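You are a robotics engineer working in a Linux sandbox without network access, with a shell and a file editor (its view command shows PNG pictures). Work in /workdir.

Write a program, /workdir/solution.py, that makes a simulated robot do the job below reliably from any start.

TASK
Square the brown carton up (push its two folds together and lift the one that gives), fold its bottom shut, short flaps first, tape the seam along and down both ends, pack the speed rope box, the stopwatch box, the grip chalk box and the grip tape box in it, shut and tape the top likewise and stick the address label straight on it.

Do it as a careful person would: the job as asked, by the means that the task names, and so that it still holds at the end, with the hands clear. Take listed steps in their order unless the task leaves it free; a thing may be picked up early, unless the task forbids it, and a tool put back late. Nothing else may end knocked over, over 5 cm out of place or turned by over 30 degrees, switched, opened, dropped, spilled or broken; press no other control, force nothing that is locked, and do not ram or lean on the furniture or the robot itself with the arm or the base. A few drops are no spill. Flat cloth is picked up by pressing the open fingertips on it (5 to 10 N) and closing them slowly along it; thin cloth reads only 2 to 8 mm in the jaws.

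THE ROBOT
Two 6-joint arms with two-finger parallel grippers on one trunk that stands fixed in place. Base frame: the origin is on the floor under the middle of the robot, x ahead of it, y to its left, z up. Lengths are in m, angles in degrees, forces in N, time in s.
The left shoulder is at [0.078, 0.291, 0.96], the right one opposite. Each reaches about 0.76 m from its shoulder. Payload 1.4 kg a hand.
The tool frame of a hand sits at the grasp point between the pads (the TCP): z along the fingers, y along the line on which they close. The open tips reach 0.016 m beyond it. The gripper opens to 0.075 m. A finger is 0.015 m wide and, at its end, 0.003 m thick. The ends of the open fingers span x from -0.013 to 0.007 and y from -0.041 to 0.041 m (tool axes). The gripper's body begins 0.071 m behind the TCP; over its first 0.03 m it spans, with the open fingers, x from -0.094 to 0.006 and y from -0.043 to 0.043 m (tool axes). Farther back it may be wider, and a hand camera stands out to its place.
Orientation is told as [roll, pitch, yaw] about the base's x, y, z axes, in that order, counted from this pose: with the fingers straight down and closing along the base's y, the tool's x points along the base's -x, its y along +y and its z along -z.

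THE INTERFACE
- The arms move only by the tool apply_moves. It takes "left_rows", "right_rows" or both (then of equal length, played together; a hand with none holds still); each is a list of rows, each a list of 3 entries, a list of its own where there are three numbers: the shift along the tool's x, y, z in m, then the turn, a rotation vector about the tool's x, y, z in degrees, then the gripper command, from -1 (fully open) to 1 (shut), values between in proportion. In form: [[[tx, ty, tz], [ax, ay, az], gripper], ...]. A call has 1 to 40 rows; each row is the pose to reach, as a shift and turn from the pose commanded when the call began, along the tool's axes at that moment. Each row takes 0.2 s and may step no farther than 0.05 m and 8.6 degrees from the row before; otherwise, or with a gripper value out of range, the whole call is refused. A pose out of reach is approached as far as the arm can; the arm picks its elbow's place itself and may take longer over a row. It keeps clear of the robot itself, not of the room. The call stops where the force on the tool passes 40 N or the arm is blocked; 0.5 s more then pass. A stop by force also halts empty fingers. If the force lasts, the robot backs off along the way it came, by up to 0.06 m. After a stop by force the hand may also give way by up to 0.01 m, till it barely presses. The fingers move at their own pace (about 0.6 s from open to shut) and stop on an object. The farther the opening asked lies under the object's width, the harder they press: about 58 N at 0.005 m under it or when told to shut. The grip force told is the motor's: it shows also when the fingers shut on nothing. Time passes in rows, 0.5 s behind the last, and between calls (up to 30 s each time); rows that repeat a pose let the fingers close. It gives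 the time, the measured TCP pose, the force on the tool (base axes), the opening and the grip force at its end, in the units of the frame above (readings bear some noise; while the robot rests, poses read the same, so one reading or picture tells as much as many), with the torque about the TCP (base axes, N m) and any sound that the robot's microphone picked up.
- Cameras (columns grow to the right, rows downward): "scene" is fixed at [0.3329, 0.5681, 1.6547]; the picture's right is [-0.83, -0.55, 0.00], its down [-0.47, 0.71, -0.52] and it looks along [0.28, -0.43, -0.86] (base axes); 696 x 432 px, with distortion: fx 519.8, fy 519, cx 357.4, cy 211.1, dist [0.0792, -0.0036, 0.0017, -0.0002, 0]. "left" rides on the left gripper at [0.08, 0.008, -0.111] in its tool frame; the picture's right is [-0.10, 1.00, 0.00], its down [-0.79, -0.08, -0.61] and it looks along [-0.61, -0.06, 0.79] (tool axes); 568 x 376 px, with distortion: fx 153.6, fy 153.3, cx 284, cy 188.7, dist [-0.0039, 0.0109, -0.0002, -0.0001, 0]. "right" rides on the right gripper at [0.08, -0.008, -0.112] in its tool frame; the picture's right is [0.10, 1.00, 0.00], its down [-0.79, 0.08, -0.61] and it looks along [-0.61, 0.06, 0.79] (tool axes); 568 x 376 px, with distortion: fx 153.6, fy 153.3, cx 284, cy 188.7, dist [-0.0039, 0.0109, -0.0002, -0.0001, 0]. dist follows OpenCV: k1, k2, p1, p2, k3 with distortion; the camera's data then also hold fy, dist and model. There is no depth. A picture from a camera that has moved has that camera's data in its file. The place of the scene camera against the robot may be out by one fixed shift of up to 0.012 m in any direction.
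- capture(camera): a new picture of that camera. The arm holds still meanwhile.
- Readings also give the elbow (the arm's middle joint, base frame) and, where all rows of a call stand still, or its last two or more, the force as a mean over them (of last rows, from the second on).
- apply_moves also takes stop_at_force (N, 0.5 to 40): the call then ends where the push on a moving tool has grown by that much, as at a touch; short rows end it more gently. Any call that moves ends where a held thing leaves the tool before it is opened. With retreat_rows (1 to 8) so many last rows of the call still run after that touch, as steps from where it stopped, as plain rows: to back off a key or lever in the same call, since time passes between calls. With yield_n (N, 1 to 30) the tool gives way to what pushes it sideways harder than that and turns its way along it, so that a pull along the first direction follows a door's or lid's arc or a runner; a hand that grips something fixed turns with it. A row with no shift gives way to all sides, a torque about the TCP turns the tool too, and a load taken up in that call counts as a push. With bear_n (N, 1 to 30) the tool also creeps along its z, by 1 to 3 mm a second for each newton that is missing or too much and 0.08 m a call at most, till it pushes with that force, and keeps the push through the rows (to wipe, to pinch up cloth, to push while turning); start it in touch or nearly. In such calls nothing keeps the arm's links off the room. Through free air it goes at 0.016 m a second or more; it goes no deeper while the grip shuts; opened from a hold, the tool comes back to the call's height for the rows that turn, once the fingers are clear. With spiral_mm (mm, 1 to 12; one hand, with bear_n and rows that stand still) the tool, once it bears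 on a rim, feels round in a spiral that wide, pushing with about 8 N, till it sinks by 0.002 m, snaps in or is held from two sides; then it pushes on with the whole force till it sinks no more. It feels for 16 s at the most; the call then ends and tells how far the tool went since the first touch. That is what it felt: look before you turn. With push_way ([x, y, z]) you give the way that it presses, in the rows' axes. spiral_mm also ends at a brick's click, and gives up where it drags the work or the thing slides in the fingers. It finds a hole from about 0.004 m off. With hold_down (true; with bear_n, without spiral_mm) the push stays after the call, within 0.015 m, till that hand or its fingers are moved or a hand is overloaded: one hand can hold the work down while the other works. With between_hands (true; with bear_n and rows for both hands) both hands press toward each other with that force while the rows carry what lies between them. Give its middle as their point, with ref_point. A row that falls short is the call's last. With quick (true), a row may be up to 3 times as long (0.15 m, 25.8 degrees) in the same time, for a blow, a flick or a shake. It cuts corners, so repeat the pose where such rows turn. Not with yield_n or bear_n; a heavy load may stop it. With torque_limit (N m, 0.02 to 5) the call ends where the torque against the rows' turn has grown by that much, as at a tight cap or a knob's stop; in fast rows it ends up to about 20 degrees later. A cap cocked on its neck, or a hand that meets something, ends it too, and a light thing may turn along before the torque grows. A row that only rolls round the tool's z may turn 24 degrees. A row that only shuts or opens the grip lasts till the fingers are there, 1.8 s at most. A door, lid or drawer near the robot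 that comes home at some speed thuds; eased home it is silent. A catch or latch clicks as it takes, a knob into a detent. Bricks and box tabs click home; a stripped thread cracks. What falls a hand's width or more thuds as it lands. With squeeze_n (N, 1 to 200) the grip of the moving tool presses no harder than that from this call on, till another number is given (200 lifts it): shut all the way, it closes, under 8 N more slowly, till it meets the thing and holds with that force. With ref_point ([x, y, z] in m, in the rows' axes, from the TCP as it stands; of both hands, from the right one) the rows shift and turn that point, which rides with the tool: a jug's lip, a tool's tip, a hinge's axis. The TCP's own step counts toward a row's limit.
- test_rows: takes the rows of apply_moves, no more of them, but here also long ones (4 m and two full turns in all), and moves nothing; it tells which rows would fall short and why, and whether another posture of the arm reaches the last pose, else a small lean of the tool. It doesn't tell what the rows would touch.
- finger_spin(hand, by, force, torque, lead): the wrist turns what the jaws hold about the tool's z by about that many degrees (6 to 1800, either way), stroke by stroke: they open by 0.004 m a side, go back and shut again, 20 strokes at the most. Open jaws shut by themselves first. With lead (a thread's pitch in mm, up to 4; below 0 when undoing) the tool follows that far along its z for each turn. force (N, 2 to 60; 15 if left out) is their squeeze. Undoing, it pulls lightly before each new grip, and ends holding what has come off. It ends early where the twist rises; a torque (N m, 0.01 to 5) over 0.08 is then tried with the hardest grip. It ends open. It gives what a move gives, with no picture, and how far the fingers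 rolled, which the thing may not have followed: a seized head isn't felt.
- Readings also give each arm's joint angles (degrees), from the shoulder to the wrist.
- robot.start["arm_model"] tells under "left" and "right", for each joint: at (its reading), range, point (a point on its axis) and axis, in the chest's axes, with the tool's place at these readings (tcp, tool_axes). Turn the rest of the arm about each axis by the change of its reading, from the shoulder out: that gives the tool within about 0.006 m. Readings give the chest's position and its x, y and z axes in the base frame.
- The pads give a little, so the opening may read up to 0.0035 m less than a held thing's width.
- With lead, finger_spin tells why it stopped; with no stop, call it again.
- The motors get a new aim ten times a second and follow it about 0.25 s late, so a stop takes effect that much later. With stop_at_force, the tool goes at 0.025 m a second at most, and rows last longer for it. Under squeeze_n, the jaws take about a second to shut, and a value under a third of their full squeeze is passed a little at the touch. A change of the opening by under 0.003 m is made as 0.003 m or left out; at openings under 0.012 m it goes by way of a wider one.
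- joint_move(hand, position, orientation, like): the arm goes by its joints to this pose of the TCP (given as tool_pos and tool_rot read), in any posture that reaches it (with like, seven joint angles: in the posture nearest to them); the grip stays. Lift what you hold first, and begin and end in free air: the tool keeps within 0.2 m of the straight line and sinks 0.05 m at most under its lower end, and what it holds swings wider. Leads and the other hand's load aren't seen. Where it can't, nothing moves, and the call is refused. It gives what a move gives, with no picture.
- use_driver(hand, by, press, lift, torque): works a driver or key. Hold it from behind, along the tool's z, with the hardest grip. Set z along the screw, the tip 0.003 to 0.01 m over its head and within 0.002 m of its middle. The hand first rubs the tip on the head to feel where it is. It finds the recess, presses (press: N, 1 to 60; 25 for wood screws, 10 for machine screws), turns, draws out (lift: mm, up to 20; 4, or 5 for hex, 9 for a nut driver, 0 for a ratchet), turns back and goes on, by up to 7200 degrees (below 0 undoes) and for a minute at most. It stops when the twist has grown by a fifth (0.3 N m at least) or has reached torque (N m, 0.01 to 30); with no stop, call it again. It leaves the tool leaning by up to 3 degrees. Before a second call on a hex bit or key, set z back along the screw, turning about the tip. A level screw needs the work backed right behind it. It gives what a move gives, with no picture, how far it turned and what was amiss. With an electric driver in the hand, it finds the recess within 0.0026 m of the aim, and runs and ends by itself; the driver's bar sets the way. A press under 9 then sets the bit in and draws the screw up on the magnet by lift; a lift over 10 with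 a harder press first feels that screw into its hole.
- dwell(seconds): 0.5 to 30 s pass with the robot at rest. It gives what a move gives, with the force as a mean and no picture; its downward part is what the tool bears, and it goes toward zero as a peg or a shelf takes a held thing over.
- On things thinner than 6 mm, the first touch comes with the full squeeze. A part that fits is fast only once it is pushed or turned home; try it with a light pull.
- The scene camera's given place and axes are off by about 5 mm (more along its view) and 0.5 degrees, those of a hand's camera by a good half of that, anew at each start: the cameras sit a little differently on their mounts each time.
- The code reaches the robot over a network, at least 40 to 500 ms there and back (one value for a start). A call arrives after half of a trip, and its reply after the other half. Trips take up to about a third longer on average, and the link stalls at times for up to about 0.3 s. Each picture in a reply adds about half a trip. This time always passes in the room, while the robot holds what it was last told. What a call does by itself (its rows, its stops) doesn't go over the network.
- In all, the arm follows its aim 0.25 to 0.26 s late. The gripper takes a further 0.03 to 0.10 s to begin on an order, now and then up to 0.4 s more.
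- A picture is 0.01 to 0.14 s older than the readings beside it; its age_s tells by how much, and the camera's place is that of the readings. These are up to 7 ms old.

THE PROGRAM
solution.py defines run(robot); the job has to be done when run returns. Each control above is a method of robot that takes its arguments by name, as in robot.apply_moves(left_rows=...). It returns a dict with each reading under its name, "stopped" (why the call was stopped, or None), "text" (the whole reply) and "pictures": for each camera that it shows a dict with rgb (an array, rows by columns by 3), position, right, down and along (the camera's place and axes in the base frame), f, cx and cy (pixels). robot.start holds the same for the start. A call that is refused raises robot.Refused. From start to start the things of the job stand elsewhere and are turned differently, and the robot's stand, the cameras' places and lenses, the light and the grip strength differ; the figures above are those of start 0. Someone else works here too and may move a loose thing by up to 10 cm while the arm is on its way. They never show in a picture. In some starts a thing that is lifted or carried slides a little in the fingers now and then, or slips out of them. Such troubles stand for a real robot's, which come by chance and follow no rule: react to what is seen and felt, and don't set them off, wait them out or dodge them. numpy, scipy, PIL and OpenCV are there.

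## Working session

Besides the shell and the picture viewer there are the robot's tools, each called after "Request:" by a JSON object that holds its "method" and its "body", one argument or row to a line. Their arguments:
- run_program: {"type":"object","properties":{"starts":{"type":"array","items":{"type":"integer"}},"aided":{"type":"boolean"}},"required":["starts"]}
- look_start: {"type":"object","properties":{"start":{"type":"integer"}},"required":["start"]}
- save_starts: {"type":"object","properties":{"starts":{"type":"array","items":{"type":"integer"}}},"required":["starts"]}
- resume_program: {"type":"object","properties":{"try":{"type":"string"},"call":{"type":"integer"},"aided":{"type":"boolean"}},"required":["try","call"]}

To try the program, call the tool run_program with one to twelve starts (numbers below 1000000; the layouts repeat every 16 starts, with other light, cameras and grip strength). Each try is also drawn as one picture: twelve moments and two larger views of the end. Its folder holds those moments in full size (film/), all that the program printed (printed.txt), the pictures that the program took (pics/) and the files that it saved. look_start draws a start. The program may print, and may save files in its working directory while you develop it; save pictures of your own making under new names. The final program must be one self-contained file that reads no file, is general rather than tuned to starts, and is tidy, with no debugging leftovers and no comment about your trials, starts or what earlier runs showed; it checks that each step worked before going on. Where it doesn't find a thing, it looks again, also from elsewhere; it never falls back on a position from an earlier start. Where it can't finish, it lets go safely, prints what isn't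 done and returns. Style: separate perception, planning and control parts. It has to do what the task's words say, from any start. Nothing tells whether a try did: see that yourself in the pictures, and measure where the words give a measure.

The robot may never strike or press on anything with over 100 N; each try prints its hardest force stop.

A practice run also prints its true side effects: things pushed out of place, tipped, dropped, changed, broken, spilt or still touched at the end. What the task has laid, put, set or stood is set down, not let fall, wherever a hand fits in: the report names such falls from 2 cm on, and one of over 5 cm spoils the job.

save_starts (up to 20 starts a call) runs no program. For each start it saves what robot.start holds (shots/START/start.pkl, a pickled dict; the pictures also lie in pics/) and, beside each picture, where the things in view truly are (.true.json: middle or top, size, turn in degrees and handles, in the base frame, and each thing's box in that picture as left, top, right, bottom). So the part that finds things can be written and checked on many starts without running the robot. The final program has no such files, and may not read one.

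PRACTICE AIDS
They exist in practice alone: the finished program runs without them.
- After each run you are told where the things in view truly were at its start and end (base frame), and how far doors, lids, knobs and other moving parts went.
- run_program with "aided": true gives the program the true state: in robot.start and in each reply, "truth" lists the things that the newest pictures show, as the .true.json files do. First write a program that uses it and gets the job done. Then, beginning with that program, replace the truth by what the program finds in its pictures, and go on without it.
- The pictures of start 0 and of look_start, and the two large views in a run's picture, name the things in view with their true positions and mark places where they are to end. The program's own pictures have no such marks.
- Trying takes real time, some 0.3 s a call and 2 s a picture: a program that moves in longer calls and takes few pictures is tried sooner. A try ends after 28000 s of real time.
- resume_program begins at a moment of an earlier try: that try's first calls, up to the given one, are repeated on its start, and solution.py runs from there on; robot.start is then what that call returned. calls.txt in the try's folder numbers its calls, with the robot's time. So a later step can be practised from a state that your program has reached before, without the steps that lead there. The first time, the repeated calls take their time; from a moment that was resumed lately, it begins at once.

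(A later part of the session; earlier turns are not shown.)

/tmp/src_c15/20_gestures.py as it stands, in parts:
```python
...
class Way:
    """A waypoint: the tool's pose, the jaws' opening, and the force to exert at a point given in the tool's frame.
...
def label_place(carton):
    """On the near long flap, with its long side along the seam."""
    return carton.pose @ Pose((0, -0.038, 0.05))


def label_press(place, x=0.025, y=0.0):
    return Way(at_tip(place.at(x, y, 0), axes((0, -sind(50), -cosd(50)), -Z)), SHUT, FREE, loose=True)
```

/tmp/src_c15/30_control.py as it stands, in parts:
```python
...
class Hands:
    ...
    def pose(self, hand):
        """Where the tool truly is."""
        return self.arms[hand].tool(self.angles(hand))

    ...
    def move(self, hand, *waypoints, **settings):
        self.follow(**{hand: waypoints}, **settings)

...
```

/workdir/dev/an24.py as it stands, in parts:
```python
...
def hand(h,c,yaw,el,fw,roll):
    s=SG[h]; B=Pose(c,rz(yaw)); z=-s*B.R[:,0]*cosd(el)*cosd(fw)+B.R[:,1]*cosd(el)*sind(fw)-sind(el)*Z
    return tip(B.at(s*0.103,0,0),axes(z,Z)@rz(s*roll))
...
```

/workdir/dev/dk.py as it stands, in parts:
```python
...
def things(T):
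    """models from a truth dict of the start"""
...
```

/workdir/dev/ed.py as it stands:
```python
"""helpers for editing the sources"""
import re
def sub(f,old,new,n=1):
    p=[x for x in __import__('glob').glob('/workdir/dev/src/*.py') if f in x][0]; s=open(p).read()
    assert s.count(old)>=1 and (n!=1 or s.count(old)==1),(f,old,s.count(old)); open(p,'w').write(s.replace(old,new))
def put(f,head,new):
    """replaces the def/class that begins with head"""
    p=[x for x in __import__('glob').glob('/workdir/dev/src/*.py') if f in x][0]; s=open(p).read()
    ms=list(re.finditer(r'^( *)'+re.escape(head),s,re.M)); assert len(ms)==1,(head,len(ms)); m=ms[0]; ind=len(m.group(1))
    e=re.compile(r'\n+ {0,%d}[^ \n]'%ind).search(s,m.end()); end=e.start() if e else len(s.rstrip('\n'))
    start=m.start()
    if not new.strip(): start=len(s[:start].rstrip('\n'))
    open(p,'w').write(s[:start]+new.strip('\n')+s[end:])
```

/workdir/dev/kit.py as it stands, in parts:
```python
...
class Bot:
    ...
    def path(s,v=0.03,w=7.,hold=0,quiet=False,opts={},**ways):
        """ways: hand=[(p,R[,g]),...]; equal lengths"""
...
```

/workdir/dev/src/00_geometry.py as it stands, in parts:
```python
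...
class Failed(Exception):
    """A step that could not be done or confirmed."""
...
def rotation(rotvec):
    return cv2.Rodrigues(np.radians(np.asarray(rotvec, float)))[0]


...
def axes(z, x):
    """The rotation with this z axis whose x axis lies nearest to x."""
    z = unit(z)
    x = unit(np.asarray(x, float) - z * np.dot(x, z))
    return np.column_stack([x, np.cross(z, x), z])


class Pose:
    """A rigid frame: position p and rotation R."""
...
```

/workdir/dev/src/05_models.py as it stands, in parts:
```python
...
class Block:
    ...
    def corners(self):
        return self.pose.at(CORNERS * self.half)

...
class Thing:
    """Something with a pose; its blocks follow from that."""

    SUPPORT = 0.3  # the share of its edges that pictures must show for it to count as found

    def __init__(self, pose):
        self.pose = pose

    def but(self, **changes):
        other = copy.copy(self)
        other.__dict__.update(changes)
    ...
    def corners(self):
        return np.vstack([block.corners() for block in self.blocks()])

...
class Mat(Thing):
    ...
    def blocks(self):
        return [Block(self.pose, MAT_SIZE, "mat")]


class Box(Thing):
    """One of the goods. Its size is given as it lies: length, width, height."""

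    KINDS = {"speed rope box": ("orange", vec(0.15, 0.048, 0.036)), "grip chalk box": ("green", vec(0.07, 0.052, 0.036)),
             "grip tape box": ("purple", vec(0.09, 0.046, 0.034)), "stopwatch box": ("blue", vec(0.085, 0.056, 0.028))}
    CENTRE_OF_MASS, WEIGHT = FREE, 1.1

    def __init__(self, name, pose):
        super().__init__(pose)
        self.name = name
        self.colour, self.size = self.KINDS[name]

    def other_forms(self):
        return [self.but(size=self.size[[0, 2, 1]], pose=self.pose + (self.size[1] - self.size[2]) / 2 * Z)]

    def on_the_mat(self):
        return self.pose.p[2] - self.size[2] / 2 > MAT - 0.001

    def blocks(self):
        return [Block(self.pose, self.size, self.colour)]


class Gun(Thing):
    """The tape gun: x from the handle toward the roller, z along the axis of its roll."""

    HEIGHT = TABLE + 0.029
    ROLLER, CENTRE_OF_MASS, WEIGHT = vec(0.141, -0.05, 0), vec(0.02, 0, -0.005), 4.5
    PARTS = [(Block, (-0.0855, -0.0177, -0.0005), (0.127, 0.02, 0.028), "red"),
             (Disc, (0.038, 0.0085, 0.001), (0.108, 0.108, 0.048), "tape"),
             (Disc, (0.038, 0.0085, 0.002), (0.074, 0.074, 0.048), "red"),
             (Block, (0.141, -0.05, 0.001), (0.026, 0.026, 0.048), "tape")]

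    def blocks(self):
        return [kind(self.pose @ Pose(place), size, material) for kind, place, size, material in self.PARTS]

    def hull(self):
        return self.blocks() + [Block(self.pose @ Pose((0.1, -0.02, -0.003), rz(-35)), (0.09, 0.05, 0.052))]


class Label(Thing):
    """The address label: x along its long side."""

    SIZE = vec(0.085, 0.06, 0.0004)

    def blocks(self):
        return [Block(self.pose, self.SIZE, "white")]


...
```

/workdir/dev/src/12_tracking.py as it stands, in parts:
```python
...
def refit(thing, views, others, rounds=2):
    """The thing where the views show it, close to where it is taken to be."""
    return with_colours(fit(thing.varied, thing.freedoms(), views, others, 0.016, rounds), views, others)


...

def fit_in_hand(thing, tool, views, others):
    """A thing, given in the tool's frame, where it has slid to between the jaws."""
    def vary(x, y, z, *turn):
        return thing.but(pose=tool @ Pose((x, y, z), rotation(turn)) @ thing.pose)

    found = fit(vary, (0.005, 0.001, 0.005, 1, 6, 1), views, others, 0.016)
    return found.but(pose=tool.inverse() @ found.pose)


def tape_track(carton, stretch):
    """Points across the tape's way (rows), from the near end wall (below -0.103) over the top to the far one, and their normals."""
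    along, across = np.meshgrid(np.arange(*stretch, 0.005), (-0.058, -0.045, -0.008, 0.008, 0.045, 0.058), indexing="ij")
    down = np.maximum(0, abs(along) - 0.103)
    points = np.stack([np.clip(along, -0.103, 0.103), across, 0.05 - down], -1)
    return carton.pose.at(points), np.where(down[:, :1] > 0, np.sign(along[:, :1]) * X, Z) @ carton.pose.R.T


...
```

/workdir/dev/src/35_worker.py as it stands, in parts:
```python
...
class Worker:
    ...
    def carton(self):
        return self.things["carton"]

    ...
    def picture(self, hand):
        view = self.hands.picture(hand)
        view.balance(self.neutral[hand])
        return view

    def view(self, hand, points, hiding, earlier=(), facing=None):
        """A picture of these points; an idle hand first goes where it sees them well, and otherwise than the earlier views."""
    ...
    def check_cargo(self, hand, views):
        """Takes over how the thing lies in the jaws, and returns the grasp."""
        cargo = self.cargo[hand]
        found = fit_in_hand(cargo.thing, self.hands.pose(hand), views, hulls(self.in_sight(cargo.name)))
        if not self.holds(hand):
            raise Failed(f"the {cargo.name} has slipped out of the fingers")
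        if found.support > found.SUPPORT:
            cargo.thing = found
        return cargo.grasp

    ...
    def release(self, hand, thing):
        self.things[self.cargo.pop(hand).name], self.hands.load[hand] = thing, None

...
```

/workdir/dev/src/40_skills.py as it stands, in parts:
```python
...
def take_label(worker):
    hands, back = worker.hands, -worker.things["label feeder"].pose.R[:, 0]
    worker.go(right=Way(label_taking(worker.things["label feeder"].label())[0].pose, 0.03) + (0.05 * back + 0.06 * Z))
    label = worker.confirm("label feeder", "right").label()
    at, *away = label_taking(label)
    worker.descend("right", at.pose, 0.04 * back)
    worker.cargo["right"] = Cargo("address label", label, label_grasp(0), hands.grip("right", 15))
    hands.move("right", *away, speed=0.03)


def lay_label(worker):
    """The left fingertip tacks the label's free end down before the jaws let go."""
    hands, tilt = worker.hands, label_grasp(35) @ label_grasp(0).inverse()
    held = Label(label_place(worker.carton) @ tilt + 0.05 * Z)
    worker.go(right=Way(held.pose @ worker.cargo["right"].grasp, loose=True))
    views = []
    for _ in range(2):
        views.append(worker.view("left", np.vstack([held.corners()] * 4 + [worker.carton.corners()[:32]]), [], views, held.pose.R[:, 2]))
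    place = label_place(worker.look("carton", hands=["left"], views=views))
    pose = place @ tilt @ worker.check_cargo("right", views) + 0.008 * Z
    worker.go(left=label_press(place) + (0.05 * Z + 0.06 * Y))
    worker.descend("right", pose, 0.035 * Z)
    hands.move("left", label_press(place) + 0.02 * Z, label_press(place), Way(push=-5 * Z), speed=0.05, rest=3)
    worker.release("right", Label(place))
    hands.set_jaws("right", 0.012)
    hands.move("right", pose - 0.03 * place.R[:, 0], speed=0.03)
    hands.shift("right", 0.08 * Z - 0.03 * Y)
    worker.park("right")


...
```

```bash
cd /workdir/dev; export OMP_NUM_THREADS=1 OPENBLAS_NUM_THREADS=1; cat > /tmp/e.py <<'EOF'
import sys; sys.path.insert(0,'/workdir/dev')
from ed import *
put('12_','def fit_in_hand','''def fit_in_hand(thing, tool, views, others):
    """A thing, given in the tool's frame, where it has slid to between the jaws; None if the views do not show it."""
    def slid(x, y, z, *turn):
        return Pose((x, y, z), rotation(turn)) @ thing.pose

    found = fit(lambda *x: thing.but(pose=tool @ slid(*x), sliding=x), thing.PLAY, views, others, 0.016)
    return found.but(pose=slid(*np.multiply(found.sliding, (1, 0, 1, 0, 1, 0)))) if found.support > 0.2 else None
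''')
sub('05_','''    CENTRE_OF_MASS, WEIGHT = FREE, 1.1
''','''    CENTRE_OF_MASS, WEIGHT, PLAY = FREE, 1.1, (0.005, 0.001, 0.005, 1, 6, 1)
''')
sub('05_','''vec(0.02, 0, -0.005), 4.5
''','''vec(0.02, 0, -0.005), 4.5
    PLAY = 0.004, 0.001, 0.002, 0.7, 5, 0.7
''')
sub('05_','''    SIZE = vec(0.085, 0.06, 0.0004)
''','''    SIZE, PLAY = vec(0.085, 0.06, 0.0004), (0.003, 0.003, 0.003, 4, 4, 2)
''')
sub('05_','''    """Something with a pose; its blocks follow from that."""
''','''    """Something with a pose; its blocks follow from that. What is carried has some PLAY along and about the tool's axes."""
''')
sub('35_','''        if found.support > found.SUPPORT:
            cargo.thing = found
''','''        cargo.thing = found or cargo.thing
''')
sub('40_','''    hands.move("right", *away, speed=0.03)
''','''    hands.move("right", *away, speed=0.03, rest=2)
    if lies_there(label, [worker.picture("right")], worker.things["label feeder"].blocks()[:1]):
        worker.release("right", None)
        raise Failed("the label stayed on the feeder")
''')
sub('40_','''    held = Label(label_place(worker.carton) @ tilt + 0.05 * Z)
    worker.go(right=Way(held.pose @ worker.cargo["right"].grasp, loose=True))
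    views = []
    for _ in range(2):
        views.append(worker.view("left", np.vstack([held.corners()] * 4 + [worker.carton.corners()[:32]]), [], views, held.pose.R[:, 2]))
''','''    shown, views = Label(label_shown(worker.carton)), []
    worker.go(right=Way(shown.pose @ worker.cargo["right"].grasp, loose=True))
    for _ in range(2):
        views.append(worker.view("left", np.vstack([shown.corners()] * 4 + [worker.carton.corners()[:32]]), [], views, shown.pose.R[:, 2]))
''')
sub('40_','''    worker.go(left=label_press(place) + (0.05 * Z + 0.06 * Y))
''','''    worker.go(right=Way(pose + 0.045 * Z, loose=True))
    worker.go(left=label_press(place) + (0.05 * Z + 0.06 * Y))
''')
sub('20_','def label_press','''def label_shown(carton):
    """Over its place, with its face toward the left hand."""
    return label_place(carton) @ Pose(0.09 * Z, ry(30) @ rx(-45))


def label_press''')
sub('12_','def tape_track','''def lies_there(thing, views, others):
    """Whether the views plainly show the thing where it is taken to be."""
    found = refit(thing, views, others)
    return found.support > 0.4 and found.filled > 0.5


def tape_track''')
EOF
python /tmp/e.py; sed -n '/^class Packing/,/^def label_place/p' src/20_gestures.py; cat /tmp/pb.out | cut -c1-140
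```

```text
class Packing:
    """The rope lies along the carton's left wall; the other boxes stand crosswise beside it, the lowest one last and in the middle.

    What is packed is given by name, in the carton's frame."""

    ORDER = ROPE, CHALK, TAPE, WATCH = "speed rope box", "grip chalk box", "grip tape box", "stopwatch box"
    PLACES = dict(zip(ORDER, ((-0.012, 0.008, 0), (0.037, -0.023, -90), (-0.037, -0.031, -90), (0, -0.033, -90))))
    FLOOR, TIPS = -0.043, -0.011

    def __init__(self, carton, packed=None):
        self.frame, self.packed = carton.pose, packed or {}
        self.level = max([0.036] + [box.corners()[:, 2].max() - self.FLOOR for box in self.packed.values()])

    @classmethod
    def grasp(cls, box):
        """Off the box's middle, so that the hand passes between the spread flaps."""
        return box_grasp(box, -0.045, 0.014, 8) if box.name == cls.ROPE else box_grasp(box, cls.PLACES[box.name][1] - cls.TIPS, 0.012, -9)

    def room_beside_rope(self):
        return self.packed[self.ROPE].corners()[:, 1].min() + (Carton.WIDTH - Carton.BOARD) / 2

    def gap(self):
        """The middle and the width of the room between the two outer boxes."""
        if self.TAPE not in self.packed:
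            return 0.0, 0.0
        near, far = self.packed[self.TAPE].corners()[:, 0].max(), self.packed[self.CHALK].corners()[:, 0].min()
        return np.clip((near + far) / 2, -0.02, 0.02), far - near

    def place(self, box, height=0.0, share=1.0, aside=0.0):
        x, y, yaw = self.PLACES[box.name]
        x += self.gap()[0] * (box.name == self.WATCH)
        return self.frame @ Pose((share * x, y + aside, self.FLOOR + box.size[2] / 2 + height), rz(yaw))

    def descent(self, box, grasp):
        """Waypoints from above the flaps to the floor; the last but one is just above the other boxes."""
        aside = 0.017 * (box.name != self.ROPE)
        stages = ((0.18, 0.5, aside), (0.1, 0.7, aside), (self.level + 0.014, 1, aside), (self.level + 0.01, 1, 0), (0.005, 1, 0))
        return [Way(self.place(box, *stage) @ grasp, SHUT, loose=True) for stage in stages]

    def crosswise(self, y, z, lean=-9.0, jaws=None, x=0.0):
        return Way(self.frame @ at_tip(vec(x, y, self.FLOOR + z), from_rpy(0, lean, -90)), jaws, loose=True)

    def way_out(self, x=0.0):
        """The last waypoint gives the camera a view of all that is inside."""
        return [self.crosswise(self.TIPS, height, x=x) for height in (self.level + 0.03, 0.19)]

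    def shove(self):
        """The open fingers' backs push the rope to the wall."""
        rows = ((-0.015, 0.19, -9), (-0.02, 0.08, -9), (-0.03, 0.029, -13), (0, 0.028, -6), (0.036, 0.027, 2), (0, 0.03, -4))
        return [self.crosswise(*row, WIDE, 0.012) for row in rows]

    def parting(self):
        """The shut fingertips above the gap between the outer boxes, and in it."""
        return [self.crosswise(-0.022, height, -12, SHUT, self.gap()[0]) for height in (self.level + 0.014, 0.023)]


def packing_pinch(carton):
    """The left hand holds the near short flap, against the shove."""
    return pinch(carton, 2, carton.pose.R[:, 1], 0, 0.055, 55)


def label_place(carton):
addres  lay_label 1 NF 0 bad 0 xy 2/2/2 yaw 0/0/0 sup .50 .50 fill .47 .47
addres  press_label 3 NF 1 bad 0 xy 2/2/2 yaw 0/0/0 sup .42 .44 fill .38 .40
addres  recover 2 NF 2 bad 0 xy - yaw - sup .00 .00 fill .00 .00
box  drag_box 18 NF 4 bad 2 xy 2/25/35 yaw 1/1/1 sup .44 .68 fill .79 .89
box  ferry 122 NF 11 bad 7 xy 2/4/17 yaw 0/1/3 sup .42 .63 fill .53 .81
box  put_in 22 NF 0 bad 0 xy 1/2/3 yaw 0/1/1 sup .45 .69 fill .62 .80
box  recover 1 NF 0 bad 0 xy 6/6/6 yaw 0/0/0 sup .50 .50 fill .60 .60
box  take_box 21 NF 0 bad 0 xy 1/3/4 yaw 0/1/1 sup .50 .64 fill .68 .79
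carton  break_open 10 NF 0 bad 0 xy 3/3/4 yaw 0/0/1 sh 1/1/1 up 1/2/2 sup .44 .60 fill .97 .98
carton  crease_long_flap 23 NF 0 bad 0 xy 1/2/3 yaw 0/1/1 sh 0/1/1 up 2/5/7 sup .44 .52 fill .60 .87
carton  crease_short_flap 34 NF 0 bad 3 xy 2/3/6 yaw 0/1/2 sh 0/1/2 up 3/9/50 sup .43 .54 fill .82 .92
carton  drag_flat 43 NF 0 bad 0 xy 2/3/5 yaw 0/0/1 sh 0/1/1 up 1/2/3 sup .56 .71 fill .98 .99
carton  hold_flaps_shut 15 NF 0 bad 0 xy 2/3/3 yaw 0/1/1 sh 0/1/1 up 1/2/2 sup .38 .56 fill .66 .74
carton  overbend_folds 13 NF 0 bad 2 xy 3/10/36 yaw 0/1/1 sh 0/5/25 up 1/2/5 sup .38 .64 fill .79 .98
carton  press_long_flaps 7 NF 0 bad 0 xy 2/3/3 yaw 0/0/0 sh 0/1/1 up 2/3/3 sup .50 .55 fill .82 .90
carton  recover 15 NF 0 bad 3 xy 2/4/43 yaw 0/1/4 sh 1/1/2 up 2/23/37 sup .32 .66 fill .57 .98
carton  slide_by_the_sides 9 NF 0 bad 0 xy 1/2/2 yaw 0/1/1 sh 0/1/1 up 2/6/6 sup .45 .56 fill .79 .94
carton  stand_on_its_head 9 NF 0 bad 1 xy 3/7/13 yaw 0/1/1 sh 1/2/4 up 2/3/3 sup .46 .54 fill .77 .89
carton  take_by_the_folds 24 NF 0 bad 1 xy 3/4/15 yaw 0/0/1 sh 1/1/13 up 1/2/2 sup .46 .63 fill .97 .98
carton  tape_seam 13 NF 0 bad 1 xy 1/2/3 yaw 0/1/1 sh 0/1/1 up 1/2/16 sup .42 .53 fill .81 .88
carton  tow 6 NF 0 bad 0 xy 1/3/3 yaw 0/0/0 sh 0/0/1 up 1/1/1 sup .56 .60 fill .72 .89
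carton  tumble_once 15 NF 0 bad 0 xy 3/4/5 yaw 0/1/1 sh 1/1/2 up 0/0/0 sup .53 .64 fill .92 .95
carton T crease_spread_flap 5 NF 0 bad 0 xy 3/3/3 yaw 0/0/0 sh 0/0/0 up 2/3/3 sup .36 .52 fill .63 .73
carton T hold_flaps_shut 6 NF 0 bad 0 xy 2/2/2 yaw 0/1/1 sh 0/0/0 up 0/1/1 sup .43 .58 fill .73 .75
carton T lay_label 6 NF 0 bad 0 xy 3/4/4 yaw 0/0/0 sh 0/0/0 up 2/3/3 sup .51 .59 fill .83 .83
carton T part_boxes 5 NF 0 bad 0 xy 2/3/3 yaw 0/0/0 sh 0/0/0 up 2/2/2 sup .48 .57 fill .68 .78
carton T press_top_short_fl 6 NF 0 bad 0 xy 2/4/4 yaw 0/1/1 sh 0/3/4 up 3/5/6 sup .33 .53 fill .75 .87
carton T put_in 54 NF 0 bad 1 xy 1/2/4 yaw 0/0/1 sh 0/0/1 up 2/2/133 sup .43 .57 fill .61 .80
carton T recover 39 NF 1 bad 2 xy 2/3/4 yaw 0/0/1 sh 0/0/1 up 2/7/70 sup .40 .52 fill .58 .83
carton T shove_rope 5 NF 0 bad 0 xy 2/4/4 yaw 0/0/0 sh 0/1/1 up 2/2/2 sup .46 .57 fill .69 .78
carton T spread_long_flaps 8 NF 0 bad 0 xy 1/2/2 yaw 0/0/1 sh 0/0/0 up 2/3/4 sup .60 .66 fill .83 .87
carton T tape_seam 6 NF 0 bad 0 xy 2/2/3 yaw 0/0/1 sh 0/0/1 up 1/1/2 sup .48 .50 fill .84 .90
carton T tow 13 NF 0 bad 0 xy 2/3/3 yaw 0/0/1 sh 0/0/0 up 1/2/2 sup .44 .60 fill .64 .85
label   take_label 6 NF 3 bad 0 xy 5/5/6 yaw 0/0/0 sup .27 .27 fill .66 .66
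tape g  put_gun 36 NF 12 bad 0 xy 3/4/4 yaw 0/1/1 sup .47 .56 fill .80 .88
tape g  take_gun 38 NF 12 bad 0 xy 4/5/5 yaw 0/1/1 sup .42 .68 fill .55 .88
time 1.08
101:0 285 2 0.55 0.92 -1,1,0 y0.1 t0 sh0 up[0 0 0 -17] | y-28 sh90 up[90 90 90 90]
101:1 222 1 None NF | y-7
102:10 204 1 None NF | y5
102:10 216 1 None NF | y58
102:2 135 2 0.50 0.95 2,-3,0 y0.5 t0 sh0 up[-1 -2 15 -1] | y-90 sh87 up[0 2 74 -0]
102:2 453 1 0.43 0.76 -2,15,-17 y3.0 t0 TILT 25 | y-91
102:2 564 1 None NF | y-88
102:2 687 1 None NF | y-82
102:4 327 1 None NF | y-13
102:4 507 1 0.51 0.71 8,-0,0 y0.0 t0 | y3
102:4 594 1 None NF | y-92
102:4 699 1 None NF | y-88
102:4 792 1 0.43 0.78 10,13,-54 y-2.2 t0 TILT 27 | y-88
102:5 573 1 None NF | y-5
102:6 90 2 0.32 0.61 -42,-9,2 y4.3 t0 sh2 up[3 -2 0 -1] | y-95 zz0.0 sh59 up[0 0 0 1]
102:6 111 2 0.45 0.94 4,11,-31 y-0.0 t0 sh5 up[5 2 -1 -1] | y-95 zz0.0 sh86 up[0 0 0 1]
102:6 228 1 None NF | y11
102:7 159 2 0.60 0.95 -1,1,0 y0.0 t0 sh1 up[-3 -1 -50 0] | y-90 sh87 up[0 1 70 0]
102:7 237 1 None NF | y1
102:7 465 1 None NF | y-91
102:7 522 1 0.51 0.81 -7,16,-11 y1.0 t0 TILT 25 WRONGFORM | y-90
102:7 534 1 0.46 0.71 1,16,0 y1.4 t0 TILT 25 | y-90
102:7 633 2 0.49 0.86 -1,-1,0 y0.7 t0 sh0 up[-70 2 -1 0] | y-30 sh90 up[76 -69 62 -66]
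102:7 729 1 None NF | y-0
102:9 213 1 None NF | y10
102:9 480 1 0.54 0.83 -8,9,-11 y2.7 t0 TILT 25 WRONGFORM | y-89
102:9 534 1 None NF | y-88
102:9 546 1 None NF | y-88
103:11 98 2 0.46 0.99 4,-14,-10 y0.5 t0 sh13 up[1 1 -1 0] | y-72 zz-0.0 sh44 up[0 0 0 0]
103:11 251 1 None NF | y6
103:11 262 1 None NF | y59
103:11 514 1 None NF | y109
103:11 674 2 0.45 0.79 -0,1,0 y-0.5 t0 sh1 up[-1 -1 0 133] | y1 sh90 up[-1 -66 -1 -66]
103:11 955 1 None NF | y4
103:11 957 1 None NF | y18
103:11 1016 2 None NF | y-75
103:11 1018 1 None NF | y19
103:11 1031 1 None NF | y-61
103:12 227 1 None NF | y22
103:12 240 1 None NF | y47
103:12 347 1 None NF | y163
103:12 395 1 0.60 0.74 11,-1,0 y0.2 t0 | y-180
103:12 430 1 None NF | y44
103:12 435 1 None NF | y44
103:12 442 1 None NF | y44
103:12 449 1 None NF | y42
103:12 497 2 None NF | y92 sh90 up[33 -65 -1 -65]
103:12 567 1 None NF | y12
103:13 232 2 0.59 0.96 1,1,0 y0.7 t1 sh0 up[-7 -2 17 5] | y-90 sh131 up[0 2 0 0]
103:14 285 1 None NF | y9
103:14 296 1 None NF | y59
103:14 597 1 0.80 0.97 -32,11,-6 y0.9 t0 TILT 90 WRONGFORM | y70
103:14 599 1 0.80 0.97 -33,13,-6 y0.9 t0 TILT 90 WRONGFORM | y70
103:14 871 1 None NF | y9
103:15 224 1 None NF | y21
103:15 235 1 None NF | y58
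103:15 742 1 None NF | y57
103:15 753 1 None NF | y21
103:15 771 2 0.53 0.86 -2,-1,0 y0.5 t0 sh-1 up[0 -1 0 -15] | y-13 sh90 up[90 90 90 90]
103:15 773 2 None NF | y-13
103:15 785 2 None NF | y-74
103:4 268 1 None NF | y57
103:4 296 2 0.34 0.57 -2,2,0 y0.4 t0 sh1 up[3 36 2 34] | y-25 sh90 up[87 53 87 53]
103:4 326 2 0.42 0.68 -3,-0,0 y0.1 t0 sh1 up[2 0 2 37] | y-25 sh90 up[87 53 87 53]
103:4 519 1 None NF | y7
103:4 782 1 None NF | y51
103:4 793 1 None NF | y6
103:9 192 2 0.54 0.79 -0,-36,6 y0.1 t0 sh25 up[0 1 -2 nan] | y-89 zz0.0 sh86 up[0 0 0 nan]
103:9 202 2 0.49 0.88 4,-12,1 y-0.3 t1 sh-4 up[1 -3 0 -1] | y-90 sh67 up[-1 5 0 0]
```

```bash
cd /workdir; ls; wc -l dev/src/*; cat solution.py; ls runs | tail -12
```

```text
dev
pics
runs
shots
solution.py
start0
v
   255 dev/src/00_geometry.py
   326 dev/src/05_models.py
   332 dev/src/08_seeing.py
   171 dev/src/10_calibration.py
    88 dev/src/12_tracking.py
   386 dev/src/20_gestures.py
   241 dev/src/25_planning.py
   236 dev/src/30_control.py
   299 dev/src/35_worker.py
   869 dev/src/40_skills.py
    21 dev/src/60_job.py
  3224 total
import sys; sys.path.insert(0,'/workdir/dev')
from hooks import *
S.aid=True
def run(robot): full(robot)
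102_start6
102_start7
102_start8
102_start9
103_start11
103_start12
103_start13
103_start14
103_start15
103_start4
103_start8
103_start9
```

```bash
cd /workdir; cat dev/src/08_seeing.py
```

```text
# =====================================================================================
# Perception: colours, edges, and fitting a model to pictures
# =====================================================================================

# Hue and its tolerance, then the ranges of saturation and brightness, all relative to the colour of the table.
COLOURS = {"card": (-51, 17, (0.17, 0.44), (-1.15, 9)), "tape": (-58, 12, (0.47, 9), (-1.6, 9)),
           "orange": (-42, 22, (0.24, 9), (-1.6, 9)), "red": (-2, 14, (0.35, 9), (-1.8, 9)),
           "purple": (63, 17, (0.18, 9), (-2.2, 9)), "blue": (132, 20, (0.18, 9), (-2.2, 9)),
           "green": (211, 10, (0.22, 9), (-2.2, 9)), "mat": (195, 8, (0.2, 0.85), (-2, 9)),
           "white": (0, 400, (-1, 0.15), (0.12, 9)), "dark": (0, 400, (-1, 0.3), (-9, -0.55)),
           "drawing": (-45, 25, (0.13, 9), (-2, 0.3))}
PRINTED = [colour for colour, _ in Box.KINDS.values()]
DAB = cv2.getStructuringElement(cv2.MORPH_ELLIPSE, (9, 9))


def within(values, low, high, blur):
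    return np.clip(0.5 + np.minimum(values - low, high - values) / blur, 0, 1)


def tints(rgb):
    """Red and blue against green, and brightness, on a logarithmic scale."""
    r, g, b = np.moveaxis(np.log(np.asarray(rgb, np.float32) + 8), -1, 0)
    return np.stack([r - g, b - g, (r + g + b) / 3], -1)


def sample(image, pixels, outside=0.0):
    flat = np.ascontiguousarray(pixels.reshape(len(pixels), -1, 2), np.float32)
    values = cv2.remap(image, flat, None, cv2.INTER_LINEAR, borderValue=(outside,) * 4)
    return values.reshape(pixels.shape[:-1] + image.shape[2:])


class View(Camera):
    """A picture with its camera, and with what the robot itself covers in it."""

    STEP = 4

    def __init__(self, picture, name):
        super().__init__(picture)
        self.name, self.rgb = name, np.ascontiguousarray(picture["rgb"], np.uint8)
        self.hidden = np.zeros(self.rgb.shape[:2], bool)
        self.angles, self.clear_to, self.neutral, self.cache = None, None, vec(-0.08, -0.02, 4.9), {}

    def coarse_rays(self):
        if "rays" not in self.cache:
            rows, columns = self.hidden.shape
            pixels = np.stack(np.meshgrid(np.arange(2, columns, self.STEP), np.arange(2, rows, self.STEP)), -1)
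            self.cache["rays"] = self.bearings(pixels).reshape(*pixels.shape[:2], 3)
        return self.cache["rays"] @ self.pose.R.T

    def coarse(self, image):
        return image[2::self.STEP, 2::self.STEP]

    def mark_robot(self, balls):
        rays, centres, radii = self.coarse_rays(), balls[:, :3] - self.pose.p, balls[:, 3]
        along = rays @ centres.T
        covered = (along > 0) & ((centres ** 2).sum(1) - along ** 2 < radii ** 2)
        self.clear_to = np.where(self.hidden, np.float32(0), self.in_full(np.where(covered, along - radii, 9).min(-1)))
        self.clear_to = self.behind([TRUNK]).clear_to

    def in_full(self, depth):
        return cv2.resize(cv2.erode(depth.astype(np.float32), np.ones((3, 3), np.uint8)), self.hidden.shape[::-1],
                          interpolation=cv2.INTER_NEAREST)

    def behind(self, blocks):
        """This view with what these blocks cover taken as unseen."""
        rays, view = self.coarse_rays(), copy.copy(self)
        depth = Blocks(blocks).hits(self.pose.p, rays.reshape(-1, 3)).min(0, initial=9).reshape(rays.shape[:2])
        view.clear_to = np.minimum(self.clear_to, self.in_full(depth))
        return view

    def shows(self, points, pixels=None):
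        """Which of these points lie in the picture and are not covered."""
        pixels = self.project(points) if pixels is None else pixels
        return sample(self.clear_to, pixels) > np.linalg.norm(points - self.pose.p, axis=-1)

    def table_tints(self):
        rays = self.coarse_rays()
        points = self.pose.p + rays * ((TABLE - self.pose.p[2]) / np.minimum(rays[..., 2:], -1e-3))
        found = tints(self.coarse(self.rgb))
        pale = np.hypot(found[..., 0] + 0.08, found[..., 1] + 0.02) < 0.16
        return found[pale & (abs(points[..., :2] - (0.54, -0.05)) < (0.14, 0.55)).all(-1) & self.shows(points)]

    def balance(self, neutral):
        """Takes over the camera's colour of the table, at the brightness that the table has in this picture."""
        table = self.table_tints()
        self.neutral, self.cache = np.r_[neutral[:2], np.median(table[:, 2]) if len(table) > 150 else neutral[2]], {}

    def tint(self):
        if "tint" not in self.cache:
            self.cache["tint"] = tints(cv2.GaussianBlur(self.rgb, (0, 0), 0.6)) - self.neutral.astype(np.float32)
        return self.cache["tint"]

    def likeness(self, material):
        """From 0 to 1, how much each pixel looks like this material."""
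        if material not in self.cache:
            red, blue, brightness = np.moveaxis(self.tint(), -1, 0)
            hue, tolerance, saturations, brightnesses = COLOURS[material]
            tolerance = tolerance + 22 * (self.rgb.max(-1) > 244)
            like = (within(wrap(np.degrees(np.arctan2(blue, red)) - hue), -tolerance, tolerance, 8)
                    * within(np.hypot(red, blue), *saturations, 0.08)
                    * within(brightness, *brightnesses, 0.25)).astype(np.float32)
            if material in PRINTED:  # with white lettering, and a white band along one side
                band = P.band * self.likeness("white") * cv2.dilate(cv2.blur(like, (5, 5)), np.ones((41, 41), np.uint8))
                like = np.maximum(cv2.morphologyEx(like, cv2.MORPH_CLOSE, DAB), band)
            if material == "card" and P.shade:  # which may also be in deep shadow, glaring, or under tape
                unsure = np.maximum(within(brightness, -9, -1.15, 0.25) * within(red, -0.05, 9, 0.08), self.rgb.min(-1) > 215)
                like = np.maximum(like, np.maximum(P.shade * unsure, 0.8 * self.likeness("tape"))).astype(np.float32)
            self.cache[material] = like
        return self.cache[material]


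def all_lines(blocks):
    return np.vstack([block.lines() for block in blocks])


class Edges:
    """Short pieces of a model's edges in one view, each with the picture's edges that lie across its normal."""

    PEAKS = 4

    def __init__(self, view, blocks, others, reach):
        self.view, lines = view, all_lines(blocks)
        scale = view.K[0, 0] / np.linalg.norm(lines.mean(1) - view.pose.p, axis=1)
        counts = np.linalg.norm(lines[:, 1] - lines[:, 0], axis=1) * np.minimum(scale, P.scale)
        counts = np.where(counts < 2.5, 0, np.ceil(counts / 11)).astype(int)
        self.line = np.repeat(np.arange(len(lines)), counts)
        self.share = np.concatenate([(np.arange(n) + 0.5) / n for n in counts])
        self.points = self.on(lines)
        along = (lines[self.line, 1] - lines[self.line, 0]) / counts[self.line, None] * 0.3
        self.pixels = view.project(self.points)
        self.tangent = view.project(self.points + along) - self.pixels
        length = np.linalg.norm(self.tangent, axis=1) + 1e-9
        self.normal = self.tangent[:, ::-1] * (-1, 1) / length[:, None]
        self.offsets, self.weights = np.zeros((2, len(self.line), self.PEAKS))
        self.gradient, self.inner = np.zeros((len(self.line), 3)), np.zeros(len(self.line), bool)
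        self.keep((length > 0.7) & (length < 30))
        if len(self.line):
            self.keep(view.shows(self.points[:, None], self.pixels[:, None] + vec(-3, 0, 3)[:, None] * self.normal[:, None]).all(1))
        sides = self.visible_sides(blocks, others) if len(self.line) else None
        if len(self.line):
            self.gradient = np.stack([((view.project(self.points + 1e-4 * axis) - self.pixels) * self.normal).sum(1) / 1e-4
                                      for axis in np.eye(3)], 1)
            self.measure(sides, reach)

    def on(self, lines):
        return lines[self.line, 0] + self.share[:, None] * (lines[self.line, 1] - lines[self.line, 0])

    def keep(self, which):
        for name in ("line", "share", "points", "pixels", "tangent", "normal", "offsets", "weights", "gradient", "inner"):
            setattr(self, name, getattr(self, name)[which])

    def visible_sides(self, blocks, others):
        """Drops hidden pieces and seams within a plane; returns the materials on the two sides of the others."""
        view, scene = self.view, Blocks(blocks + others)
        rays = self.points - view.pose.p
        distance = np.linalg.norm(rays, axis=1)
        seen = scene.hits(view.pose.p, rays / distance[:, None]).min(0) > distance - 0.002
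        self.keep(seen)
        if not seen.any():
            return None
        own = {block.material for block in blocks}
        kinds = np.array([block.material if block.material in own else "" for block in blocks + others])
        materials, normals, spots = [], [], []
        for side in (-0.8, 0.8):
            rays = view.bearings(self.pixels + side * self.normal * np.maximum(1, 0.2 / distance[seen, None])) @ view.pose.R.T
            hits = scene.hits(view.pose.p, rays)
            block, depth = hits.argmin(0), hits.min(0)
            spots.append(view.pose.p + rays * np.minimum(depth, 9)[:, None])
            local = np.einsum("nj,njk->nk", spots[-1] - scene.p[block, 0], scene.R[block])
            normals.append(scene.R[block, :, (abs(local) - scene.half[block, 0]).argmax(1)])
            materials.append(np.where(depth < 9, kinds[block], ""))
        flush = (abs((normals[0] * normals[1]).sum(1)) > 0.97) & (abs(((spots[0] - spots[1]) * normals[0]).sum(1)) < 0.003)
        real = (materials[0] != materials[1]) | (~flush & (materials[0] != ""))
        self.inner = materials[0] == materials[1]
        self.keep(real)
        return materials[0][real], materials[1][real]

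    def measure(self, sides, reach):
        """Finds the strongest edges across each piece, weighted by how well the colours beside them fit."""
        half = int(np.clip(reach * np.median(np.linalg.norm(self.gradient, axis=1)), 3, 25)) + 3
        steps = np.arange(-half, half + 0.1, 0.5)
        grid = (self.pixels[:, None, None] + steps[:, None, None] * self.normal[:, None, None]
                + vec(-1.2, -0.4, 0.4, 1.2)[:, None] * self.tangent[:, None, None])
        profile = sample(self.view.tint(), grid).mean(2)
        slope = np.linalg.norm(profile[:, 2:] - profile[:, :-2], axis=-1)[:, 4:-4]
        middle, before, after = slope[:, 1:-1], slope[:, :-2], slope[:, 2:]
        weights = np.where((middle > before) & (middle >= after), middle ** 2 / (middle ** 2 + 0.04 ** 2), 0)
        offsets = steps[6:-6] + 0.25 * np.clip((after - before) / (2 * middle - before - after + 1e-9), -1, 1)
        clear = self.view.shows(self.points[:, None, None], grid).all(2)
        weights *= clear[:, :-12] & clear[:, 12:]
        for material in set(np.concatenate(sides)) - {""}:
            likeness = sample(self.view.likeness(material), grid).mean(2)
            beside = [(likeness[:, :-12] + likeness[:, 2:-10]) / 2, (likeness[:, 10:-2] + likeness[:, 12:]) / 2]
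            least = 0.5 if material in PRINTED else 0.15
            for own, other, like in zip(sides, sides[::-1], beside):
                weights[own == material] *= least + (1 - least) * like[own == material]
                weights[(own != material) & (other == material)] *= 1 - 0.85 * like[(own != material) & (other == material)]
        best = np.argsort(-weights, axis=1)[:, :self.PEAKS]
        self.offsets, self.weights = np.take_along_axis(offsets, best, 1), np.take_along_axis(weights, best, 1)


class P:
    scale, rough, wobble, area, half, away, flap1, flap2, shear, bend, band = 700, 0.001, 0.4, 0.012, 0.45, 1, 8, 6, 6, 2, 0.5
    c, ci, small, shade = 0.22, 0.1, 0.4, 0.5


def match_edges(shifts, offsets, weights, blur):
    """For pieces shifted along their normals: how well each is matched, and the offset that draws it."""
    nearness = weights * np.exp(-0.5 * ((shifts[..., None] - offsets) / np.reshape(blur, (-1, 1))) ** 2)
    matched = nearness.sum(-1)
    return matched, (nearness * offsets).sum(-1) / (matched + 1e-9)


def edge_score(matched):
    return (np.log(1 + matched / 0.15) - 0.5).sum(-1) / 3


def demand(edges):
    """The score that chance would give these pieces; less is asked of edges between faces of one material."""
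    return sum(np.where(e.inner, P.ci, P.c).sum() for e in edges)


def roughness(edges):
    """By how many pixels the model may miss each piece."""
    return P.rough * np.concatenate([np.linalg.norm(e.gradient, axis=1) for e in edges])


def colour_fill(blocks, views, others):
    """The solid angle that these blocks cover in the views, and how much of it has their colours."""
    area = filled = 0
    for view in views:
        rays, corners = view.coarse_rays(), np.vstack([block.corners() for block in blocks]) - view.pose.p
        middle = unit(corners.mean(0))
        widest = (corners @ middle / np.linalg.norm(corners, axis=1)).min()
        near = rays @ middle > (widest - 0.01 if widest > 0 else -1)
        hits = Blocks(blocks + others).hits(view.pose.p, rays[near])
        first, depth = hits.argmin(0), hits.min(0)
        sizes = (view.STEP / view.K[0, 0]) ** 2 * (rays[near] @ view.pose.R[:, 2]) ** 3 * (depth < view.coarse(view.clear_to)[near])
        for k, block in enumerate(blocks):
            area += sizes[first == k].sum()
            filled += (sizes * view.coarse(view.likeness(block.material))[near])[first == k].sum()
    return area, filled


def fit(vary, spread, views, others=(), reach=0.012, rounds=2):
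    """The thing vary(x) that best fits the edges in the views, for x about as large as `spread`. The cameras may wobble a little.

    It carries `support` (the share of its edges that were found), `score` and the uncertainty of x (`doubt`)."""
    count, spread, rng = len(spread), np.asarray(spread, float), np.random.default_rng(0)
    x = np.zeros(count + 3 * len(views))
    for turn in range(rounds):
        blocks = vary(*x[:count] * spread).blocks()
        edges = [Edges(view, blocks, list(others), reach / (1 + turn)) for view in views]
        lines, moved = all_lines(blocks), x * (np.arange(len(x)) < count)
        motions = [(all_lines(vary(*(x[:count] + 0.01 * step) * spread).blocks()) - lines) * 100 for step in np.eye(count)]
        J = np.hstack([np.vstack([np.stack([(e.gradient * e.on(motion)).sum(1) for motion in motions], 1) for e in edges]),
                       block_diag(*[np.cross(e.points - e.view.pose.p, e.gradient) * np.radians(P.wobble) for e in edges])])
        offsets, weights = np.vstack([e.offsets for e in edges]), np.vstack([e.weights for e in edges])
        tries = x - moved + 0.7 * rng.normal(size=(1 if turn else 16, len(x))) * (np.arange(len(x)) < count)
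        tries[0] = x - moved
        for blur in (1.2, 1.0, 0.8, 0.8, 0.8) if turn else (3, 2.4, 2, 1.6, 1.3, 1.0, 1.0, 0.8, 0.8):
            blur = blur * np.hypot(1, roughness(edges) / 0.8)
            matched, drawn = match_edges(tries @ J.T, offsets, weights, blur)
            weight = matched / (matched + 0.15) / blur ** 2 / 3
            normal = np.einsum("sm,mi,mj->sij", weight, J, J, optimize=True) + np.eye(len(x))
            tries = np.linalg.solve(normal, ((weight * drawn) @ J - moved)[..., None])[..., 0]
        scores = edge_score(matched) - 0.5 * ((tries + moved) ** 2).sum(1)
        best = scores.argmax()
        x = moved + tries[best]
    return vary(*x[:count] * spread).but(support=np.minimum(matched[best], 1).sum() / (len(J) + 5), score=scores[best], pieces=demand(edges),
                                         doubt=spread * np.sqrt(np.diag(np.linalg.inv(normal[best])))[:count])


def search(thing, views, extent, turns, places=3, each=4):
    """Guesses at which the thing's colours fill its shape and end there, within an extent (x, y) about its pose and among these turns.

    Yields some guesses for each of the best places."""
    cell, layer = 0.005, 0.025
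    parts = [(b.material, b.inner_points(0.012) - thing.pose.p * (1, 1, 0)) for b in thing.marks()]
    reach = int(max(np.linalg.norm(points[:, :2], axis=1).max() for _, points in parts) / cell) + 7
    xs, ys = [np.arange(-int(half / cell) - reach, int(half / cell) + reach + 1) * cell for half in extent]
    plane = np.stack(np.meshgrid(xs, ys, [0], indexing="ij"), -1)[:, :, 0] + thing.pose.p * (1, 1, 0)
    slices = {}
    for material, points in parts:
        for level in set(np.round(points[:, 2] / layer)):
            slices.setdefault((material, level), []).append(points[np.round(points[:, 2] / layer) == level])
    scores = np.zeros((len(turns), len(xs) - 2 * reach, len(ys) - 2 * reach))
    for (material, _), points in slices.items():
        points = np.vstack(points)
        level, votes, seen = plane + Z * points[:, 2].mean(), 0, 0
        for view in views:
            pixels = view.project(level)
            shows = view.shows(level, pixels)
            votes, seen = votes + shows * sample(view.likeness(material), pixels), seen + shows
        votes = ((votes + 0.1) / (seen + 1)).astype(np.float32)
        for k, turn in enumerate(turns):
            cells = np.round((points @ rz(turn).T)[:, :2] / cell).astype(int) + reach
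            stamp = np.zeros((2 * reach + 1, 2 * reach + 1), np.float32)
            np.add.at(stamp, tuple(cells.T), 1)
            ring = np.subtract(*[cv2.dilate(np.sign(stamp), np.ones((size, size))) for size in (11, 7)])
            scores[k] += cv2.matchTemplate(votes, stamp - ring * np.float32(0.5 * len(points) / ring.sum()), cv2.TM_CCORR)
    scores /= sum(len(points) for _, points in parts)
    for _ in range(places):
        guesses, around = [], np.unravel_index(scores.argmax(), scores.shape)[1:]
        for _ in range(each):
            k, i, j = np.unravel_index(scores.argmax(), scores.shape)
            guesses.append(thing.varied(xs[i + reach], ys[j + reach], turns[k]).but(filled=scores[k, i, j]))
            scores[abs(np.array(turns) - turns[k]) < 16, max(i - 3, 0):i + 4, max(j - 3, 0):j + 4] = 0
        scores[:, max(around[0] - 12, 0):around[0] + 13, max(around[1] - 12, 0):around[1] + 13] = 0
        yield guesses


def hulls(things):
    return [block for thing in things for block in thing.hull()]


def by_score(thing):
    return thing.score


def find(thing, views, extent, turns, known=(), each=4):
    """The thing where the views show it, within an extent about its pose and at one of these turns from it; or None."""
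    others, fits = hulls(known), []
    for guesses in search(thing, [view.behind(others) for view in views], extent, turns, each=each):
        fits += [fit(guess.varied, (0.011, 0.011, 9), views, others, 0.02) for guess in guesses]
        fits += [fit(max(fits, key=by_score).varied, (0.011, 0.011, 9), views, others, 0.016)]
        if max(fits, key=by_score).support > 1.3 * thing.SUPPORT:
            break
    best = max(fits, key=by_score)
    return best if best.support > thing.SUPPORT else None
```

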